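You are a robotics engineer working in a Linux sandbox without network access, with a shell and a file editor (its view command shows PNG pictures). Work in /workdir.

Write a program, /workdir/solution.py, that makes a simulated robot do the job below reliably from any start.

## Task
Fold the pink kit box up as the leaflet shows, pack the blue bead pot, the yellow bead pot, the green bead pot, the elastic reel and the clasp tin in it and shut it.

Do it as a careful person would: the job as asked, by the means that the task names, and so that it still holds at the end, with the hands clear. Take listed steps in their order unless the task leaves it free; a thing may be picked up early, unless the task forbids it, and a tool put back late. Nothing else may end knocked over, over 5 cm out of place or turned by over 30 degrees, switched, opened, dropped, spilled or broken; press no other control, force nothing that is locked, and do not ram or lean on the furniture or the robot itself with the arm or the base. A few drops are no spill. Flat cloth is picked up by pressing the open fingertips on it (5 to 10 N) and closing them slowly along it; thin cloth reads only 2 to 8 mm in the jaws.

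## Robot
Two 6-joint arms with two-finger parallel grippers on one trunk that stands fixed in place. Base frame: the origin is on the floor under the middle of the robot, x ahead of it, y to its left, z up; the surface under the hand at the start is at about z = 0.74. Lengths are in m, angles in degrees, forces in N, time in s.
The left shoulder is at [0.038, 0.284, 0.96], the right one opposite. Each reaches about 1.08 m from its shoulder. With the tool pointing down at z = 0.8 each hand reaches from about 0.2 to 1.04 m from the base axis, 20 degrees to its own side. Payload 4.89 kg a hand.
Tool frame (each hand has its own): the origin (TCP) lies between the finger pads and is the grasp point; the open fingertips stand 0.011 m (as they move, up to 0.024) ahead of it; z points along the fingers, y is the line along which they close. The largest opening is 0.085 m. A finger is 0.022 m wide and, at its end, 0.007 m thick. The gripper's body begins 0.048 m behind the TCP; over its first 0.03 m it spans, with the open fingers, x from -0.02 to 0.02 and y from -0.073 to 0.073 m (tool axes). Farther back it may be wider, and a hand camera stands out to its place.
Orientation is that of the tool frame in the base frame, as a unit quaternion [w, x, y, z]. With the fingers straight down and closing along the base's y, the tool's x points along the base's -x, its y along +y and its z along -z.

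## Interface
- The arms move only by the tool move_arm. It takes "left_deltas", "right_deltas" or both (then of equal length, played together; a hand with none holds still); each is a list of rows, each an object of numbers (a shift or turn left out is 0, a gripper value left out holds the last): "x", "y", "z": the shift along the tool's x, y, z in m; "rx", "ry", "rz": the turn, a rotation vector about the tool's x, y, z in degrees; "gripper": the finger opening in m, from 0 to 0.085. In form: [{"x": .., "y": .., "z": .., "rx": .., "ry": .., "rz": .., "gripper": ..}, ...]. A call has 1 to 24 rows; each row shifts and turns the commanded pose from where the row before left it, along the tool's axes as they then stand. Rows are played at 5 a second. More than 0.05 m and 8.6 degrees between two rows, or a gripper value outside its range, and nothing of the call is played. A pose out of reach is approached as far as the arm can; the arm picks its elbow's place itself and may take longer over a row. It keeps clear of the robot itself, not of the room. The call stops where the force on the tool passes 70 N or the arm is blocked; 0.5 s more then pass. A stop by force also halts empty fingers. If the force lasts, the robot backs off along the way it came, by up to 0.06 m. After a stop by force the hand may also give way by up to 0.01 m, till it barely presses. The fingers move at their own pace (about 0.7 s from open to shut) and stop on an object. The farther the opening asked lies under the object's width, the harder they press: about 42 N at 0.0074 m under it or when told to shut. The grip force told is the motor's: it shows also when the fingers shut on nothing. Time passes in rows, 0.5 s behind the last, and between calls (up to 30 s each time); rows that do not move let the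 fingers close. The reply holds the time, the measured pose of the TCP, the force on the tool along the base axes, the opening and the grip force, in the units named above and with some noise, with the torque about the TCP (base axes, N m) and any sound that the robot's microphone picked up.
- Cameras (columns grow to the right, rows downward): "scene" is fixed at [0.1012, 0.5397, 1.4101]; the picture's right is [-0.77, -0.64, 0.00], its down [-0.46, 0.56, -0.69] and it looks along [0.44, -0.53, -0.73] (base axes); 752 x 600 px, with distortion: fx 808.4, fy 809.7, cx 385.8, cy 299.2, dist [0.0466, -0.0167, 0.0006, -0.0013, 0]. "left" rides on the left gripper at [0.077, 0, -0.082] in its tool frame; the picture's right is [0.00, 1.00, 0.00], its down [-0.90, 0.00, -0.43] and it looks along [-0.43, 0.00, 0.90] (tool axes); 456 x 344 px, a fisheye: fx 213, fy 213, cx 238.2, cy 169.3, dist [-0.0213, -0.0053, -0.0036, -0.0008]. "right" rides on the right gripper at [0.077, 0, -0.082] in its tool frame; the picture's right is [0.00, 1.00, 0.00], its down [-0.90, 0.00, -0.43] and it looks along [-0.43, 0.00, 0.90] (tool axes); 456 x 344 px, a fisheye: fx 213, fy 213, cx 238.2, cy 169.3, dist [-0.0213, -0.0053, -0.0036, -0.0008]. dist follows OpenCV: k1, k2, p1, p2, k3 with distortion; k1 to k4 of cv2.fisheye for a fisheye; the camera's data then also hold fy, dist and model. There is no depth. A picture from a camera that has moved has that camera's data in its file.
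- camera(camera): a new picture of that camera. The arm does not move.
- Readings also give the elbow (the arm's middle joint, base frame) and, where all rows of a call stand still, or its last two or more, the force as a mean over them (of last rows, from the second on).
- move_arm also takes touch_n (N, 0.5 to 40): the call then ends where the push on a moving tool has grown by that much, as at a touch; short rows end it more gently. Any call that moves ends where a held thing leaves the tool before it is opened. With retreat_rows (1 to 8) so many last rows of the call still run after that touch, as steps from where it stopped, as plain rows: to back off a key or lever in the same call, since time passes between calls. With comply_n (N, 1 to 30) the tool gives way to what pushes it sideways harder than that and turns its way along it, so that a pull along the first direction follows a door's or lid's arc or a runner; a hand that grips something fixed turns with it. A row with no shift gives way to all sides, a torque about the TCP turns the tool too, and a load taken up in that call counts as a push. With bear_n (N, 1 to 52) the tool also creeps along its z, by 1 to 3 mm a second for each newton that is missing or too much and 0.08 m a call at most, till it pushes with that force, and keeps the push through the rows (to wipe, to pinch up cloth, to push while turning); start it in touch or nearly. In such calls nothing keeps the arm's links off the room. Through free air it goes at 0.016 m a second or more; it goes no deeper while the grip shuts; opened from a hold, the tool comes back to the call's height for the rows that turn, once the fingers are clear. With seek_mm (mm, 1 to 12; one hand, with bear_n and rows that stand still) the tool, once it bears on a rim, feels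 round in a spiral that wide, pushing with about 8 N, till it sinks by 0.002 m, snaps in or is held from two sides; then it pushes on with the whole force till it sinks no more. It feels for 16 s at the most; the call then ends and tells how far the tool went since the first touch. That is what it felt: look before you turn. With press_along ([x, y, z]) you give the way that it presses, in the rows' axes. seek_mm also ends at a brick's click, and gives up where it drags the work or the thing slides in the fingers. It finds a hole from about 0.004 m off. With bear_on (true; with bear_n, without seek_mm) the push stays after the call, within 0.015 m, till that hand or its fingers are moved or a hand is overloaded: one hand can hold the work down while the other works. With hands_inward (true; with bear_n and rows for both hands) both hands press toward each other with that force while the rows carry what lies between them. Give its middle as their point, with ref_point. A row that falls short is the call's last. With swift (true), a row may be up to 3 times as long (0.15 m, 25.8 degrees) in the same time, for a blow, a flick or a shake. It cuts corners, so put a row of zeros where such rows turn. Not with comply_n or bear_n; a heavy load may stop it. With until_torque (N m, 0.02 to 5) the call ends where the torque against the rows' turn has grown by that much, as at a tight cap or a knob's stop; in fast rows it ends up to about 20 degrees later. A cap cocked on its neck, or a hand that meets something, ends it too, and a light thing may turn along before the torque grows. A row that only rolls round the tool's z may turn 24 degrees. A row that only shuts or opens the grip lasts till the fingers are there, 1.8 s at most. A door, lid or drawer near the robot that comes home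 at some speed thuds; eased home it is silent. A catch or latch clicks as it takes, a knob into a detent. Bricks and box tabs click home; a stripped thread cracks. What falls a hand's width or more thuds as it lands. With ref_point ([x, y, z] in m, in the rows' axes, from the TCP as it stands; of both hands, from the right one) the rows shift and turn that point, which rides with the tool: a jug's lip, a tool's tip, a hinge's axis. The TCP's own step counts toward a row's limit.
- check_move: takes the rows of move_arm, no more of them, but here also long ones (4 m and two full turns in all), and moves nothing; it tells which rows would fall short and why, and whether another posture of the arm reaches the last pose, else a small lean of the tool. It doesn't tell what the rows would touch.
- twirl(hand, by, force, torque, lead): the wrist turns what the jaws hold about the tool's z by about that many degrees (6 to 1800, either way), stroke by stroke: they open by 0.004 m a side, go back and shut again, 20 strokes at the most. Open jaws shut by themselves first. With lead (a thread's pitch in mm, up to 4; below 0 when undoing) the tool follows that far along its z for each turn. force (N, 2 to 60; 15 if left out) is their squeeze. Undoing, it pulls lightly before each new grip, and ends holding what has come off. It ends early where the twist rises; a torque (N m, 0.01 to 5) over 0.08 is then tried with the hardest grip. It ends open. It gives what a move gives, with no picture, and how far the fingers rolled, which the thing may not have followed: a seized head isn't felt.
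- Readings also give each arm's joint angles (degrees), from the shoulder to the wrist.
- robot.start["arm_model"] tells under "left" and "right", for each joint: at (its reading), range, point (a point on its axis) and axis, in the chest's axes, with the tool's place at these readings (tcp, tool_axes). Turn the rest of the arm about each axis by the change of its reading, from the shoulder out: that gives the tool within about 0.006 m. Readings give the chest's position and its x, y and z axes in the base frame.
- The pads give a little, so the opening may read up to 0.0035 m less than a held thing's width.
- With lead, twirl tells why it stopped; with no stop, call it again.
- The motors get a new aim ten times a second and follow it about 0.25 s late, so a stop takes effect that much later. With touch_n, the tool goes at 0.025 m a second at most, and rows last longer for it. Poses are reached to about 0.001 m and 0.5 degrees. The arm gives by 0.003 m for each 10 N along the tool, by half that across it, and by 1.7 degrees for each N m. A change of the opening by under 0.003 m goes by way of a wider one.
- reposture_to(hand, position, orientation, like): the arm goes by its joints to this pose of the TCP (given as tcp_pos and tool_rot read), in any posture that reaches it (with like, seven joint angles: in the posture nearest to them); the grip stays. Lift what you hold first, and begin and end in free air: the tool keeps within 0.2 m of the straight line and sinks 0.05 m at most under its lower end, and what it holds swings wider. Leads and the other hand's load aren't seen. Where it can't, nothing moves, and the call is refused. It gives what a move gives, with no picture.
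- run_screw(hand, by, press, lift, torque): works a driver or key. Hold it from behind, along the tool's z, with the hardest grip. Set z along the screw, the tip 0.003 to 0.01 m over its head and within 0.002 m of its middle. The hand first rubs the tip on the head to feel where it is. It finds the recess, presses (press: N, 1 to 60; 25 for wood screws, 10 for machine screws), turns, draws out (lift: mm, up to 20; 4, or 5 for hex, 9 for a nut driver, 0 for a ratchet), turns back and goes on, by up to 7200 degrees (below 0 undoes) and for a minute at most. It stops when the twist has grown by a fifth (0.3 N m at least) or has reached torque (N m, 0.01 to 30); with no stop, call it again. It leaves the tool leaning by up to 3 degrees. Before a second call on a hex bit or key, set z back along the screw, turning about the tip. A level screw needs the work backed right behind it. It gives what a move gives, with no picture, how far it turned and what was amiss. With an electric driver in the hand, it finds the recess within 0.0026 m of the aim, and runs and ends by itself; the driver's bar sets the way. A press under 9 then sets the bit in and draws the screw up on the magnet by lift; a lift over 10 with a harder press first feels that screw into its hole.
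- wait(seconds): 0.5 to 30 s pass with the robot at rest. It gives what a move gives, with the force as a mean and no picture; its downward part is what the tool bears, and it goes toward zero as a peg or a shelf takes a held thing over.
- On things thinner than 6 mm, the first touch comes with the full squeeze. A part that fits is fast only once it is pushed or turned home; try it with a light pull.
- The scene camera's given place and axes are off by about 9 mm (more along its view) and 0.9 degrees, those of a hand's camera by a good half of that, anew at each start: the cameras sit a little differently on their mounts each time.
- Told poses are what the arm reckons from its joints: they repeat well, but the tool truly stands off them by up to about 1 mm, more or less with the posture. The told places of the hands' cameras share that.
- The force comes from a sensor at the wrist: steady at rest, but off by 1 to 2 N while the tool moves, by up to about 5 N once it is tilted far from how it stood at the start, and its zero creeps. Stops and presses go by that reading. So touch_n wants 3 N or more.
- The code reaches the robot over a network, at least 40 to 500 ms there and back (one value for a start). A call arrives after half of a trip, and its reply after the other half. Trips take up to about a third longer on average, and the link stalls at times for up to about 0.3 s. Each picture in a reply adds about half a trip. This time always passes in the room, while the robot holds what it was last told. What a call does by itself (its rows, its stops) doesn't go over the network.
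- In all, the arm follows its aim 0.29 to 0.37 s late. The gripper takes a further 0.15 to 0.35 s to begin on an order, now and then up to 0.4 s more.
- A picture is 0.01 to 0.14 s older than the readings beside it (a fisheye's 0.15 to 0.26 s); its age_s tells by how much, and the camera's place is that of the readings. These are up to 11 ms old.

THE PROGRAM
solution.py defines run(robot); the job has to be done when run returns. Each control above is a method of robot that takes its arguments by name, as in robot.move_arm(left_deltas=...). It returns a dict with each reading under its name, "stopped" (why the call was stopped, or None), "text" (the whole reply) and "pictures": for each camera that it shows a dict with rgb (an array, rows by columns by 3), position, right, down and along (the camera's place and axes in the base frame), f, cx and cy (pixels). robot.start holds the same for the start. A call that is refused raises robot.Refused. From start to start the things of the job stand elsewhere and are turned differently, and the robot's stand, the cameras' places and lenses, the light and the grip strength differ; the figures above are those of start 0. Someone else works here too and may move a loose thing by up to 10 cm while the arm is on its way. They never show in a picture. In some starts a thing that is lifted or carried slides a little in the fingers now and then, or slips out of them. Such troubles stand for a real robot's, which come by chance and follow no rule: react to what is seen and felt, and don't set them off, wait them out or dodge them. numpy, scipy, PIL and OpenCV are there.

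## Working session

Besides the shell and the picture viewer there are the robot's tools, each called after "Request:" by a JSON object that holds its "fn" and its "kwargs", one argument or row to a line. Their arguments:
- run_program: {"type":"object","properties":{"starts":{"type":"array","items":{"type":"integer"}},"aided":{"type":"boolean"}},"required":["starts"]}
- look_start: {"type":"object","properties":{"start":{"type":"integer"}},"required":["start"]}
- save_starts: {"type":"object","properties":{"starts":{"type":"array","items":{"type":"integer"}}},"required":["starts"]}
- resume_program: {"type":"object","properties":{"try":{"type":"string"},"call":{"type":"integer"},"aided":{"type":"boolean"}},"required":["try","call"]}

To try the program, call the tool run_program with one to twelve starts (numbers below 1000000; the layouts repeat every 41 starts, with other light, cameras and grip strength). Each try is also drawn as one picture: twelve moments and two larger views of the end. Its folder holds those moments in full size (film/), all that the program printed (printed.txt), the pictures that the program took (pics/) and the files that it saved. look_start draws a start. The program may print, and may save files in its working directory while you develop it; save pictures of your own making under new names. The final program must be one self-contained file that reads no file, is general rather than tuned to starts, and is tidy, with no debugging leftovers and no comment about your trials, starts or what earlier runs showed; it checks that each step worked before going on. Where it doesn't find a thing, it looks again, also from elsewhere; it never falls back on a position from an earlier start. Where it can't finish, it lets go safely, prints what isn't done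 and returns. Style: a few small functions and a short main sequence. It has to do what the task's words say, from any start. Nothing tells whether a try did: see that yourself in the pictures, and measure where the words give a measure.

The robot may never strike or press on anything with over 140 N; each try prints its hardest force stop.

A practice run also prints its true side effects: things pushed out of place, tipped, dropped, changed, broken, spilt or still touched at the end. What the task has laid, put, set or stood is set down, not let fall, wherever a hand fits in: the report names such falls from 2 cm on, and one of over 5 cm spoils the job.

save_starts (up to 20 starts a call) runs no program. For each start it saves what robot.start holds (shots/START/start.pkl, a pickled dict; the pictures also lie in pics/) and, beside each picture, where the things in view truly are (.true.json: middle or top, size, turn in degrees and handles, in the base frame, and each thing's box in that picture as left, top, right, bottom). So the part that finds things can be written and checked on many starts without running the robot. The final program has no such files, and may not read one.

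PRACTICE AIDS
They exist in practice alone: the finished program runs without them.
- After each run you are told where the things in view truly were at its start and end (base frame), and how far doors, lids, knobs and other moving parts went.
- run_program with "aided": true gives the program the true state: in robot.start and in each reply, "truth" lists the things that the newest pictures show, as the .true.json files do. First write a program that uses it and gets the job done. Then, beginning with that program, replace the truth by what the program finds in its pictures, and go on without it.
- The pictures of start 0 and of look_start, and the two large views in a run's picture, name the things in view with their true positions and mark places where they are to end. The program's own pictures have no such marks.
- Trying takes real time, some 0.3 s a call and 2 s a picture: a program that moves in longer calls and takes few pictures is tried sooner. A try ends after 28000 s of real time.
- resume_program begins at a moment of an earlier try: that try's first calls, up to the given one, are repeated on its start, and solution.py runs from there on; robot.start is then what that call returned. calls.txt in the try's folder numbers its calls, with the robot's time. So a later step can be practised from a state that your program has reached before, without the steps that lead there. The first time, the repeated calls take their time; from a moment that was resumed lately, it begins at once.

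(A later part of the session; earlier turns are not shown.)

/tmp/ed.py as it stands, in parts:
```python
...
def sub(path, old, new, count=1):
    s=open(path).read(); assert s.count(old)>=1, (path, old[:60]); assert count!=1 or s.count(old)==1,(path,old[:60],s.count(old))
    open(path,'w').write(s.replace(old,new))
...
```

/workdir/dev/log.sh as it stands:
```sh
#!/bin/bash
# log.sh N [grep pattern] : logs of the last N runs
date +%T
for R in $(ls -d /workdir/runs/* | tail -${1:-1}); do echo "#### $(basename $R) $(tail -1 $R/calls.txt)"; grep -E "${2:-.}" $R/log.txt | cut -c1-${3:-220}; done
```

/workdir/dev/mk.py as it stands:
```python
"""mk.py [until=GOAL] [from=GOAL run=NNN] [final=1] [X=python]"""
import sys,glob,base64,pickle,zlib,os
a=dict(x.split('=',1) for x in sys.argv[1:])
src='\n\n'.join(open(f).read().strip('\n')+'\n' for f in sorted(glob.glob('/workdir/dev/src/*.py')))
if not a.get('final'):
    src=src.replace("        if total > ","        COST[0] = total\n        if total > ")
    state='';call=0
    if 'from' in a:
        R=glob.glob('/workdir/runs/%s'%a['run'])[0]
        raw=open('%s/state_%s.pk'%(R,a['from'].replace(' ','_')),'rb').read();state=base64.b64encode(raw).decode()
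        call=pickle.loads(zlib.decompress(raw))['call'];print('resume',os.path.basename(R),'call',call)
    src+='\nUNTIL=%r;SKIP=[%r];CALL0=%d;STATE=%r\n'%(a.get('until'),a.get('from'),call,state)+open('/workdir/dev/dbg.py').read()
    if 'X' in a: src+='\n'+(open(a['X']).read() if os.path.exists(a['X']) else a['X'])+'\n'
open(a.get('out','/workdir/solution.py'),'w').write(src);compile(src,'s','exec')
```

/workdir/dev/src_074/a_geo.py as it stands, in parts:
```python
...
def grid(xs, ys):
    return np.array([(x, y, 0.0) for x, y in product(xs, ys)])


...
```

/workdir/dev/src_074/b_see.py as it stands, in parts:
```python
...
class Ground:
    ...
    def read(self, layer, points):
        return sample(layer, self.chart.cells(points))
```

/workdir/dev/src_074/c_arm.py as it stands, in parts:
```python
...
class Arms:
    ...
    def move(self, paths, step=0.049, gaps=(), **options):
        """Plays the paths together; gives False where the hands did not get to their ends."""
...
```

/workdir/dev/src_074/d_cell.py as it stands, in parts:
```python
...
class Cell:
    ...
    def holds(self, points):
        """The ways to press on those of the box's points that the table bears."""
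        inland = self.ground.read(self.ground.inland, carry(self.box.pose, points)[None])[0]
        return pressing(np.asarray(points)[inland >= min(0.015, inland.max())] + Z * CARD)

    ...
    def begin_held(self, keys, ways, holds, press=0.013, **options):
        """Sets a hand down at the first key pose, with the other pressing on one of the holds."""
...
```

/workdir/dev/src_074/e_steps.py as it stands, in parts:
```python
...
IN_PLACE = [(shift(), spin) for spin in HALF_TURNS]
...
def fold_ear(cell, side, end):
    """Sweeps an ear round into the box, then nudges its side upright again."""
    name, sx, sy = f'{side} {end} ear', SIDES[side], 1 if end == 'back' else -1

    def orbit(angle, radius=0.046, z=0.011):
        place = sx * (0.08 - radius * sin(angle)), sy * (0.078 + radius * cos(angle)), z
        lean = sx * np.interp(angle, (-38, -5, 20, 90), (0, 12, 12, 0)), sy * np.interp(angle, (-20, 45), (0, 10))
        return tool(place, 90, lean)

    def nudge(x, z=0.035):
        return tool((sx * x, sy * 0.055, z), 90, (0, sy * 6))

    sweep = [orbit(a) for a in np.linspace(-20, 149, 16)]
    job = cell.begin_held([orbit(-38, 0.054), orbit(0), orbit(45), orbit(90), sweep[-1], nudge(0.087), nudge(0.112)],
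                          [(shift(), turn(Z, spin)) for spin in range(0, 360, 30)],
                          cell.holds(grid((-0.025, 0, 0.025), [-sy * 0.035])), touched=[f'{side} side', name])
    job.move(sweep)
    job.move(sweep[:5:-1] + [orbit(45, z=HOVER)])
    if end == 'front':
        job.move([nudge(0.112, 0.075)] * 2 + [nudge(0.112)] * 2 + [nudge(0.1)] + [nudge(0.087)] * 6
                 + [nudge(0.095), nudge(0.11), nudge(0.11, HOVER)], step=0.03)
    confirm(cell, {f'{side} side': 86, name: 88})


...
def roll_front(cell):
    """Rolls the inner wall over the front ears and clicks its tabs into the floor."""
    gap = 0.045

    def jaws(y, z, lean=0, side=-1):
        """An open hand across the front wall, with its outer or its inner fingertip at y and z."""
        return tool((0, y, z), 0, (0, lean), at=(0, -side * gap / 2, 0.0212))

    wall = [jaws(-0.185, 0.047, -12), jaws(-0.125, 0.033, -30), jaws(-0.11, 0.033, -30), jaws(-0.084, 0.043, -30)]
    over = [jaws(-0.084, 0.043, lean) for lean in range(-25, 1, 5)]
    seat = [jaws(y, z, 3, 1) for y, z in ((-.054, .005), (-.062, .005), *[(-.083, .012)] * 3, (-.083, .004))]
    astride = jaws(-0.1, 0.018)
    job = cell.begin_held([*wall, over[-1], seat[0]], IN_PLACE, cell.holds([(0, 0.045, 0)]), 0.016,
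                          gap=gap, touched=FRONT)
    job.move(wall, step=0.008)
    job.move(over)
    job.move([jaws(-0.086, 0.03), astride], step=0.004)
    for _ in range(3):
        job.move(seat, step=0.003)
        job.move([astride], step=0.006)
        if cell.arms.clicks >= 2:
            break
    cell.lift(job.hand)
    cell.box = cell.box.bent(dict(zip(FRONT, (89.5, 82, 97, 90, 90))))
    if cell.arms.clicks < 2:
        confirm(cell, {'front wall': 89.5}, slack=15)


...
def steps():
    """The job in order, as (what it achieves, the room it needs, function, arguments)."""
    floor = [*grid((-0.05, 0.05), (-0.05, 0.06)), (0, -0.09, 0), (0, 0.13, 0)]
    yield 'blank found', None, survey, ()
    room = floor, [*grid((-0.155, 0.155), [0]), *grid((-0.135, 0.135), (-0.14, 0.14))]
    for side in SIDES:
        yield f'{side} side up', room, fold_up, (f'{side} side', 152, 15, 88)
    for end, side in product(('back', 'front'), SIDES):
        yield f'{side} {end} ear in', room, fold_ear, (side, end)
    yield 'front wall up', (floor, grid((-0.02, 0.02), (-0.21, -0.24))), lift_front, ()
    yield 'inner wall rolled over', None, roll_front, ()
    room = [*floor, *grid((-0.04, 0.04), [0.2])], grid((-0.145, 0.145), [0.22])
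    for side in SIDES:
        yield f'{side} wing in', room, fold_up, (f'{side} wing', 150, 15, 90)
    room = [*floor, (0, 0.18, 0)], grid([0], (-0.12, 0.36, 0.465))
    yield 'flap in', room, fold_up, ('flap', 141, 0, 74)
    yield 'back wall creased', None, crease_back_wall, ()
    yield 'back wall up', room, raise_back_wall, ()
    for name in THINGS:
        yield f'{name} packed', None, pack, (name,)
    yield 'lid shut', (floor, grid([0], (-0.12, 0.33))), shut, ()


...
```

```bash
cd /workdir && cat > /tmp/e1.py <<'EOF'
exec(open('/tmp/ed.py').read())
sub(E,"""    sweep = [orbit(a) for a in np.linspace(-20, 149, 16)]
    job = cell.begin_held([orbit(-38, 0.054), orbit(0), orbit(45), orbit(90), sweep[-1], nudge(0.087), nudge(0.112)],
""","""    outside = orbit(-50, 0.059 + 0.004 * len(cell.failed))
    sweep = [orbit(a) for a in np.linspace(-20, 149, 16)]
    job = cell.begin_held([outside, orbit(0), orbit(45), orbit(90), sweep[-1], nudge(0.087), nudge(0.112)],
""")
sub(E,"*grid((-0.135, 0.135), (-0.14, 0.14))]","*grid((-0.14, 0.14), (-0.135, 0.135))]")
sub(E,"""    seat = [jaws(y, z, 3, 1) for y, z in ((-.054, .005), (-.062, .005), *[(-.083, .012)] * 3, (-.083, .004))]
    astride = jaws(-0.1, 0.018)
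    job = cell.begin_held([*wall, over[-1], seat[0]], IN_PLACE, cell.holds([(0, 0.045, 0)]), 0.016,
""","""    inside, astride = [jaws(y, 0.005, 3, 1) for y in (-0.054, -0.062)], jaws(-0.1, 0.018)
    job = cell.begin_held([*wall, over[-1], inside[0]], IN_PLACE, cell.holds([(0, 0.045, 0)]), 0.016,
""")
sub(E,"""    for _ in range(3):
        job.move(seat, step=0.003)
""","""    for home in (-0.084, -0.086, -0.088):
        job.move(inside + [jaws(home, z, 3, 1) for z in (0.012, 0.012, 0.012, 0.004)], step=0.003)
""")
EOF
python3 /tmp/e1.py && ls runs | tail -15 && ls runs/075_start170 && cat runs/075_start170/log.txt | tail -40; grep -n "ear" dev/src/a_geo.py dev/src/b_see.py | head
```

```text
074_start164
074_start167
074_start168
074_start170
074_start172
074_start173
074_start180
074_start189
074_start192
074_start195
074_start200
074_start203
075_start164
075_start170
075_start203
calls.txt
film
film.png
log.txt
looks.pk
moves.txt
pics
printed.txt
solution.py
state_front_wall_up.pk
state_inner_wall_rolled_over.pk
state_left_back_ear_in.pk
state_left_front_ear_in.pk
state_left_side_up.pk
state_right_back_ear_in.pk
state_right_front_ear_in.pk
state_right_side_up.pk
state_right_wing_in.pk
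  14 survey err[-0.  -1.1 -0.5] cla:2 gre:1 ela:1 blu:2 yel:2
  mounts [-2.2 -3.3 -7.4 -0.4 -0.3  0.2] [ 1.   2.6  2.7 -0.5  0.   0.4]
== right side up  call 14 t 19 real 28
  14 choose left spin 0 at [7.6 2. ] | other tip [-2.8 -3.   0.5] lean [-20.   0.] yaw 90 | cost 1.7 (0.4s)
  17 look err[ 1.3 -1.8 -0.9]
  29 look err[ 1.4 -1.6 -0.7] moved[-2.6 -0.8  1.1] rs=87/88 rfe=-17/-17 rbe=-12/-17
== left side up  call 29 t 69 real 81
  29 choose left spin 0 at [0. 0.] | other tip [-19.4  16.8  20. ] lean [-10.   0.] yaw 84 | cost 0.8 (0.0s)
  31 look err[ 1.4 -1.6 -0.7]
  37 look err[ 0.3 -1.8 -0.3] moved[-1.3 13.2  0.4]
  37 choose right spin 0 at [-7.6  2. ] | other tip [ 2.3 -2.5  0.6] lean [ 10. -17.] yaw 2 | cost 2.7 (0.6s)
  40 look err[ 0.6 -1.4 -0.3]
  52 look err[ 0.4 -0.7 -0.4] moved[ 2.5 -0.6 -1. ] ls=89/90 lfe=-15/-22 lbe=-23/-22
== right back ear in  call 52 t 128 real 147
  52 choose right spin -90 at [0. 0.] | other tip [ 1.  -3.   0.8] lean [-14. -26.] yaw -3 | cost 1.4 (0.6s)
  56 look err[ 0.3 -1.8 -0.3]
  63 look err[ 0.5  0.1 -0.3] rs=83/84 rbe=92/88
== left back ear in  call 63 t 154 real 178
  63 choose right spin -60 at [0. 0.] | other tip [ 1.  -3.1 -0.5] lean [-14. -26.] yaw -3 | cost -1.8 (1.0s)
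  66 look err[ 0.6 -0.4 -0.4] rbe=88/88
  72 look err[ 0.5 -0.2 -0.4] ls=79/84 lbe=79/88
== right front ear in  call 72 t 171 real 205
  73 choose left spin 90 at [0. 0.] | other tip [1.  2.9 0.7] lean [-17.  10.] yaw 118 | cost 2.7 (0.8s)
  76 look err[-0.1 -1.3 -0.4] ls=86/84 lbe=88/88
  84 look err[ 0.6 -1.8 -0.6] rs=92/89 rfe=81/89
== left front ear in  call 84 t 198 real 241
  84 choose right spin -30 at [0. 0.] | other tip [-3.   2.5  0.8] lean [26. 14.] yaw 93 | cost 4.4 (0.6s)
  88 look err[ 0.1  1.1 -0. ] moved[-1.   2.   0.6] rs=86/89 rfe=88/89
  90 settle 3.0 -> [1.8 0.1 2.3] [-1.2  1.  -0.5]
  97 look err[ 0.8 -0.1 -0.2] moved[3.3 2.  0.8] ls=92/90 lfe=83/88
== front wall up  call 97 t 228 real 277
  98 choose left spin 0 at [ 0.  -8.2] | other tip [1.1 4.  0.6] lean [-10.  17.] yaw 2 | cost 8.8 (0.2s)
  102 look err[ 0.3 -1.6 -0.4] ls=86/90 lfe=88/?
  112 look err[-0.6 -0.8 -0.4] fw=48/? wt=48/49 iw=19/16
== inner wall rolled over  call 112 t 271 real 332
  112 choose left spin 0 at [0. 0.] | other tip [0.6 3.5 0.7] lean [-10.  17.] yaw -28 | cost 6.9 (0.3s)
  116 look err[-1.9  1.8 -1. ] moved[-1.3  2.5 -0.6] fw=48/49
  118 settle 3.1 -> [ 0.1 -0.2 -0.2] [-0.8 -0.  -2.8]
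  [128] ['roll_front'] heard: click, click
end real 381 00:13:24
dev/src/a_geo.py:124:    ear = np.array([(.0803, .078), (.1245, .078), (.1245, .117), (.114, .1365), (.0803, .1365)])
dev/src/a_geo.py:131:            panels[f'{name} {end} ear'] = Panel(f'{name} side', (sx * .1, sy * .078), 90 * sy,
dev/src/a_geo.py:132:                                                ear * (sx, sy))
dev/src/b_see.py:74:def search_box(angles, yaws, pictures):
dev/src/b_see.py:126:        if name.endswith('ear') and box.angles[name] > 45 and box.angles['wall top'] < 45:
```

```bash
cd /workdir && ls runs/073_start133 | head -30; python3 dev/mk.py "from=inner wall rolled over" run=073_start133 "until=right wing in"; cat dev/dbg.py | head -120
```

```text
calls.txt
film
film.png
log.txt
looks.pk
moves.txt
pics
printed.txt
solution.py
state_back_wall_creased.pk
state_flap_in.pk
state_front_wall_up.pk
state_inner_wall_rolled_over.pk
state_left_back_ear_in.pk
state_left_front_ear_in.pk
state_left_side_up.pk
state_left_wing_in.pk
state_right_back_ear_in.pk
state_right_front_ear_in.pk
state_right_side_up.pk
state_right_wing_in.pk
resume 073_start133 call 121


# ======== dev add-on
import builtins, pickle, time, traceback, base64, zlib
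np.set_printoptions(precision=1, suppress=True, linewidth=250)
def log(*a):
    with open('log.txt', 'a') as f: builtins.print(*a, file=f)
def print(*a):
    builtins.print(*a); log('PRINT', *a)
def short(n): return ''.join(w[0] for w in n.split()) if ' ' in n else n
class Spy:
    def __init__(s, r):
        s.r, s.start, s.Refused, s.n, s.t, s.truth, s.items = r, r.start, r.Refused, CALL0, 0, {}, []
        s.note(r.start); s.last = r.start
    def note(s, rep):
        s.t = rep.get('time_s', s.t)
        for t in rep.get('truth', []):
            s.truth[t['name'].replace('pink kit box ', '').replace('lid wing', 'wing').replace('lid flap', 'flap')] = dict(t, n=s.n)
            if t['name'] in ('bead pot', 'elastic reel', 'clasp tin'): s.items.append((s.n, t))
    def __getattr__(s, name):
        def call(**k):
            rep = getattr(s.r, name)(**k); s.n += 1; s.note(rep)
            if name != 'camera':
                s.last = rep
                who = [f.name for f in traceback.extract_stack()[-7:-1] if f.name not in ('move', 'follow', 'attempt', 'run', 'dev_attempt')]
                with open('moves.txt', 'a') as f:
                    builtins.print(s.n, s.t, '>'.join(who[-3:]), *['%s%d F%s g%.4f' % (h[0], len(k.get(h + '_deltas', [])), np.array(rep[h + '_wrist_force']), rep[h + '_finger_gap']) for h in HANDS], file=f)
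                extra = [l for l in rep['text'].split('\n') if l and not l.startswith(('time_s', 'left_', 'right_', 'chest', 'left joints', 'right joints', 'taken', 'stops so far'))]
                if extra: log('  [%d]' % s.n, who[-2:], ' | '.join(extra)[:250])
            return rep
        return call
def compare(cell, tag, seen=()):
    spy = cell.arms.robot; out = '  %d %s' % (spy.n, tag)
    fresh = {k: t for k, t in spy.truth.items() if t['n'] >= spy.n - 1}
    b = fresh.get('pink kit box')
    if b:
        D = np.linalg.inv(shift(*b['centre'][:2], TABLE) @ turn(Z, b['yaw'])) @ cell.box.pose
        out += ' err%s' % np.array([D[0, 3] * 1e3, D[1, 3] * 1e3, np.degrees(np.arctan2(D[1, 0], D[0, 0]))])
    if hasattr(cell, 'was'):
        D = np.linalg.inv(cell.was) @ cell.box.pose
        v = np.array([D[0, 3] * 1e3, D[1, 3] * 1e3, np.degrees(np.arctan2(D[1, 0], D[0, 0]))])
        if abs(v).max() > 1.5: out += ' moved%s' % v
    cell.was = cell.box.pose
    old = cell.__dict__.setdefault('old', {})
    for n, a in cell.box.angles.items():
        t = fresh.get(n, {}).get('now'); o = old.setdefault(n, [0, 0])
        if abs(a - o[0]) > 3 or (t is not None and abs(t - o[1]) > 2):
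            out += ' %s=%.0f/%s' % (short(n), a, '?' if t is None else '%.0f' % t); old[n] = [a, o[1] if t is None else t]
    for n in seen:
        its = [t for k, t in spy.items if k >= spy.n - 10 and t['name'] in n]
        out += ' %s' % n[:3] + (':%.0f' % (1e3 * min(norm(t['centre'][:2] - seen[n][:2, 3]) for t in its)) if its else '')
    log(out)
LOOKS = []
def dev_look(self, *hands, _look=Cell.look, **k):
    spy, seen, tag = self.arms.robot, (), 'lookFAIL'
    rec = dict(call=spy.n + 1, hands=hands, box=(self.box.pose, self.box.angles), loose=k.get('loose', ()), gaps=[self.arms.opening(h) for h in hands], things=dict(self.things), packed=dict(self.packed))
    try:
        seen = _look(self, *hands, **k); tag = 'look'; return seen
    finally:
        compare(self, tag)
        LOOKS.append(dict(rec, truth={k: t for k, t in spy.truth.items() if t['n'] >= rec['call']}, items=[t for n, t in spy.items if n >= rec['call']]))
        pickle.dump(LOOKS, open('looks.pk', 'wb'))
Cell.look = dev_look
def dev_choose(self, *a, _c=Cell.choose):
    t0 = time.process_time(); hand, way, stand = _c(self, *a)
    S = np.linalg.inv(self.box.pose) @ stand
    log('  %d choose %s spin %.0f at %s | other tip %s lean %s yaw %.0f | cost %.1f (%.1fs)' % (self.arms.robot.n, hand, np.degrees(np.arctan2(way[1][1, 0], way[1][0, 0])), way[0][:2, 3] * 100, carry(S, Z * TIP) * 100, np.degrees(np.arcsin(-S[:2, 2])).round(), np.degrees(np.arctan2(S[1, 0], S[0, 0])), COST[0], time.process_time() - t0))
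    return hand, way, stand
Cell.choose = dev_choose
COST = [0]
def dev_note(self, pictures, _n=Cell.note_things):
    seen = _n(self, pictures)
    if traceback.extract_stack()[-2].name in ('pick', 'find_things'): compare(self, 'note', seen)
    return seen
Cell.note_things = dev_note
def dev_settle(self, hands, _s=Arms.settle):
    m = self.miss(hands); aim = dict(self.aim); _s(self, hands)
    if m > .003: log('  %d settle %.1f ->' % (self.robot.n, m * 1e3), *[(self.aim[h] - aim[h])[:3, 3] * 1e3 for h in hands])
Arms.settle = dev_settle
def dev_attempt(cell, goal, room, step, arguments, _a=attempt):
    spy = cell.arms.robot
    if SKIP[0]:
        if goal != SKIP[0]: return True
        SKIP[0] = None
        st = pickle.loads(zlib.decompress(base64.b64decode(STATE)))
        cell.arms.aim, cell.arms.gap, cell.holder, cell.things = st['aim'], st['gap'], st['holder'], st['things']
        cell.packed = st.get('packed', {}); cell.arms.clicks = st.get('clicks', 0)
        for h in HANDS: cell.mounts[h][:] = st['mounts'][h]
        cell.box = Box(*st['box']); cell.ground = Ground.__new__(Ground); cell.ground.__dict__.update(st['ground'])
        cell.ground.chart = Chart.__new__(Chart); cell.ground.chart.__dict__.update(st['chart'])
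    if cell.ground:
        st = dict(aim=cell.arms.aim, gap=cell.arms.gap, holder=cell.holder, things=cell.things, packed=cell.packed, clicks=cell.arms.clicks, mounts=cell.mounts, box=(cell.box.pose, cell.box.angles), call=spy.n,
                  ground={k: np.float32(v) for k, v in cell.ground.__dict__.items() if k != 'chart'}, chart=cell.ground.chart.__dict__)
        open('state_%s.pk' % goal.replace(' ', '_'), 'wb').write(zlib.compress(pickle.dumps(st)))
    if goal == UNTIL: raise StopIteration
    log('== %s  call %d t %.0f real %.0f' % (goal, spy.n, spy.t, time.time() - T0))
    ok = _a(cell, goal, room, step, arguments)
    if goal == 'blank found' and ok: compare(cell, 'survey', cell.things); log('  mounts', *[m * [1e3, 1e3, 1e3, 1, 1, 1] for m in cell.mounts.values()])
    return ok
attempt = dev_attempt
def park(cell, _p=park):
    _p(cell); spy = cell.arms.robot
    if not spy.truth or not cell.box: return
    spy.camera(camera='scene'); T = spy.truth
    log('FINAL', *['%s%.0f' % (short(n), T[n]['now']) for n in PANELS if n in T])
    for l in LOOKS[::-1]:
        b = l['truth'].get('pink kit box')
        if not b: continue
        F = np.linalg.inv(shift(*b['centre'][:2], TABLE) @ turn(Z, b['yaw']))
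        its = sorted({t['name'][0] + '%.0f,%.0f,%.0f' % tuple(carry(F, t['centre']) * 1e3) for t in l['items']})
        if len(its) >= 5: log('FINAL', l['call'], *its); break
def run(robot, _run=run):
    global T0; T0 = time.time()
    try: _run(Spy(robot))
    except StopIteration: pass
    except Exception: log(traceback.format_exc()[-1500:])
    log('end real %.0f' % (time.time() - T0), time.strftime('%T', time.gmtime(T0)))
```

Request:
{"fn": "resume_program", "kwargs": {
  "try": "073_start133",
  "call": 121,
  "aided": true
}}

```text
start 133: the program ran to its end; ended at 339 s after 13 calls; force stops 0; side effects: kit box is still touched; picture: runs/076_start133/film.png
truly, at the start (base frame, m): pink kit box middle [0.663, 0.104, 0.741], turned 123.0 degrees; bead pot middle [0.88, 0.057, 0.748], turned 4.0 degrees; pink kit box inside top [0.662, 0.103, 0.743], turned 123.0 degrees; bead pot middle [0.82, -0.005, 0.748], turned -123.0 degrees; bead pot middle [0.758, -0.056, 0.748], turned -155.0 degrees; elastic reel middle [0.68, -0.093, 0.748], turned -152.0 degrees; clasp tin middle [0.614, -0.156, 0.748], turned 179.0 degrees; pink kit box right side middle [0.608, 0.189, 0.741], turned to -0.0 degrees (shut 90.0, open 0.0); pink kit box right back ear middle [0.519, 0.13, 0.741], turned to 0.0 degrees (shut 90.0, open 0.0); pink kit box right front ear middle [0.698, 0.248, 0.741], turned to -0.0 degrees (shut 90.0, open 0.0); pink kit box back wall middle [0.574, 0.045, 0.741], turned to -0.0 degrees (shut 90.0, open 0.0); pink kit box right lid wing middle [0.437, 0.064, 0.741], turned to 0.0 degrees (shut 90.0, open 0.0); pink kit box front wall middle [0.753, 0.162, 0.741], turned to -0.0 degrees (shut 90.0, open 0.0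); pink kit box left lid wing middle [0.537, -0.089, 0.741], turned to 0.0 degrees (shut 90.0, open 0.0); pink kit box wall top middle [0.776, 0.178, 0.741], turned to -0.0 degrees (shut 90.0, open 0.0); leaflet middle [0.855, -0.231, 0.873], turned -127.0 degrees
truly, at the end (base frame, m): pink kit box middle [0.606, 0.105, 0.741], turned 125.0 degrees; bead pot middle [0.88, 0.057, 0.748], turned 4.0 degrees; pink kit box inside top [0.605, 0.104, 0.743], turned 125.0 degrees; bead pot middle [0.82, -0.005, 0.748], turned -123.0 degrees; bead pot middle [0.758, -0.056, 0.748], turned -155.0 degrees; elastic reel middle [0.68, -0.093, 0.748], turned -152.0 degrees; clasp tin middle [0.614, -0.156, 0.748], turned 179.0 degrees; pink kit box right back ear middle [0.514, 0.099, 0.766], turned to 88.3 degrees (shut 90.0, open 0.0); pink kit box left back ear middle [0.569, 0.019, 0.766], turned to 87.1 degrees (shut 90.0, open 0.0); pink kit box back wall middle [0.519, 0.043, 0.742], turned to 0.4 degrees (shut 90.0, open 0.0); pink kit box wall top middle [0.67, 0.15, 0.792], turned to 80.5 degrees (shut 90.0, open 0.0); pink kit box right side middle [0.562, 0.168, 0.767], turned to 89.8 degrees (shut 90.0, open 0.0); pink kit box left side middle [0.65, 0.042, 0.767], turned to 89.9 degrees (shut 90.0, open 0.0); pink kit box inner wall middle [0.667, 0.148, 0.768], turned to 98.5 degrees (shut 90.0, open 0.0); pink kit box front wall middle [0.673, 0.152, 0.767], turned to 89.5 degrees (shut 90.0, open 0.0); pink kit box right front ear middle [0.643, 0.189, 0.767], turned to 89.6 degrees (shut 90.0, open 0.0)
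truly, parts that move: pink kit box right side turns from 90 (shut) to 0 (open) degrees: -0 at the start, -0 to 146.4 on the way, 89.8 at the end; pink kit box right back ear turns from 90 (shut) to 0 (open) degrees: 0 at the start, -27.9 to 169.5 on the way, 88.3 at the end; pink kit box right front ear turns from 90 (shut) to 0 (open) degrees: -0 at the start, -27.9 to 172 on the way, 89.6 at the end; pink kit box back wall turns from 90 (shut) to 0 (open) degrees: -0 at the start, -0 to 0.4 on the way, 0.4 at the end; pink kit box right lid wing turns from 90 (shut) to 0 (open) degrees: 0 at the start, 0 to 0 on the way, 0 at the end; pink kit box front wall turns from 90 (shut) to 0 (open) degrees: -0 at the start, -0.1 to 90.5 on the way, 89.5 at the end; pink kit box left lid wing turns from 90 (shut) to 0 (open) degrees: 0 at the start, 0 to 0.1 on the way, 0.1 at the end; pink kit box wall top turns from 90 (shut) to 0 (open) degrees: -0 at the start, -0 to 97.1 on the way, 80.5 at the end
```

```bash
cd /workdir && cat runs/076_start133/log.txt runs/076_start133/moves.txt; grep -n "roll_front" runs/073_start133/moves.txt
```

```text
== inner wall rolled over  call 121 t 307 real 0
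  121 choose left spin 0 at [0. 0.] | other tip [0.6 3.5 0.7] lean [-10.  17.] yaw -28 | cost 6.9 (0.3s)
  125 look err[0.7 1.3 0. ] fw=48/49 wt=50/48 iw=19/17 rs=86/88 rfe=88/89 rbe=88/88 ls=86/88 lfe=88/? lbe=88/87
  [132] ['roll_front'] heard: click, click
end real 32 00:27:01
122 309.3 begin_held>begin>lift l0 F[-0.6 -0.1  0. ] g0.0000 r4 F[ 0.9  0.9 -0.4] g0.0000
123 313.0 begin_held>begin>travel l14 F[-0.3  0.3  0.2] g0.0452 r14 F[ 0.7  0.5 -0.3] g0.0000
126 316.9 roll_front>begin_held>land l5 F[-0.3  0.2  0.4] g0.0452 r5 F[ 1.1  0.  -0.1] g0.0000
127 318.8 roll_front>begin_held>land l5 F[-0.5 -0.1  0.3] g0.0452 r5 F[1.6 0.8 1. ] g0.0000
128 321.3 roll_front>begin_held l0 F[-0.5  0.   0. ] g0.0452 r8 F[-4.6 -2.8 30. ] g0.0000
129 325.0 roll_front l14 F[ 1.4  0.2 -0.9] g0.0456 r0 F[-3.6 -2.5 30. ] g0.0000
130 327.1 roll_front l6 F[ 3.1  1.7 -0.5] g0.0456 r0 F[-3.5 -2.4 29.8] g0.0000
131 329.8 roll_front l9 F[-3.2 -3.1  0.2] g0.0460 r0 F[-2.9 -1.9 30.2] g0.0000
132 334.9 roll_front l21 F[-7.2 -5.2  5.5] g0.0467 r0 F[ 3.8  5.2 26.3] g0.0000
133 337.0 roll_front l6 F[ 0.1  0.2 -0.3] g0.0452 r0 F[ 3.1  4.6 27. ] g0.0000
134 338.5 roll_front>lift l3 F[-0.8  0.4 -0.5] g0.0452 r0 F[ 3.8  3.9 26.8] g0.0000
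80:126 318.0 roll_front>begin_held>land l5 F[-0.8  0.1  0.6] g0.0452 r5 F[1.8 0.1 0.2] g0.0000
81:127 319.9 roll_front>begin_held>land l5 F[-0.3 -0.1  0.2] g0.0452 r5 F[1.1 0.6 0. ] g0.0000
82:128 322.2 roll_front>begin_held l0 F[-0.4  0.1 -0.1] g0.0452 r7 F[-6.6 -3.9 31.2] g0.0000
83:129 325.9 roll_front l14 F[ 2.2  1.  -1.7] g0.0456 r0 F[-6.2 -3.8 31.2] g0.0000
84:130 327.9 roll_front l6 F[ 4.8  1.  -1.5] g0.0460 r0 F[-6.  -3.6 31.3] g0.0000
85:131 330.6 roll_front l9 F[-3.5 -1.   1.1] g0.0456 r0 F[-4.8 -2.7 30.5] g0.0000
86:132 335.8 roll_front l21 F[-8.1 -4.8  7.1] g0.0471 r0 F[ 5.3  3.7 27.2] g0.0000
87:133 337.6 roll_front l5 F[ 0.2  0.1 -0.4] g0.0452 r0 F[ 4.4  3.3 27.4] g0.0000
88:134 342.7 roll_front l21 F[-8.4 -5.2  7.8] g0.0471 r0 F[ 5.   3.6 27.4] g0.0000
89:135 344.6 roll_front l5 F[-0.1  0.1 -0.1] g0.0452 r0 F[ 4.   2.9 27.4] g0.0000
90:136 349.8 roll_front l21 F[-8.4 -5.1  7.7] g0.0471 r0 F[ 5.2  4.  27. ] g0.0000
91:137 351.7 roll_front l5 F[ 0.2  0.3 -0.5] g0.0452 r0 F[ 4.4  3.8 27.3] g0.0000
92:138 353.1 roll_front>lift l3 F[-0.5  0.2 -0.3] g0.0452 r0 F[ 4.9  3.7 26.7] g0.0000
```

```bash
cd /workdir && python3 dev/mk.py "until=right wing in" && cat dev/sum.sh
```

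```text
bash /workdir/dev/log.sh $1 'PRINT|FAIL|settle|passed its|reach|Error|FINAL|thud' 150 | grep -v 'packed and shut' | sed 's/the force on the tool //; s/(the readings.*//; s/; the commanded.*//; s/ s move_arm//; s/ s camera//'
```

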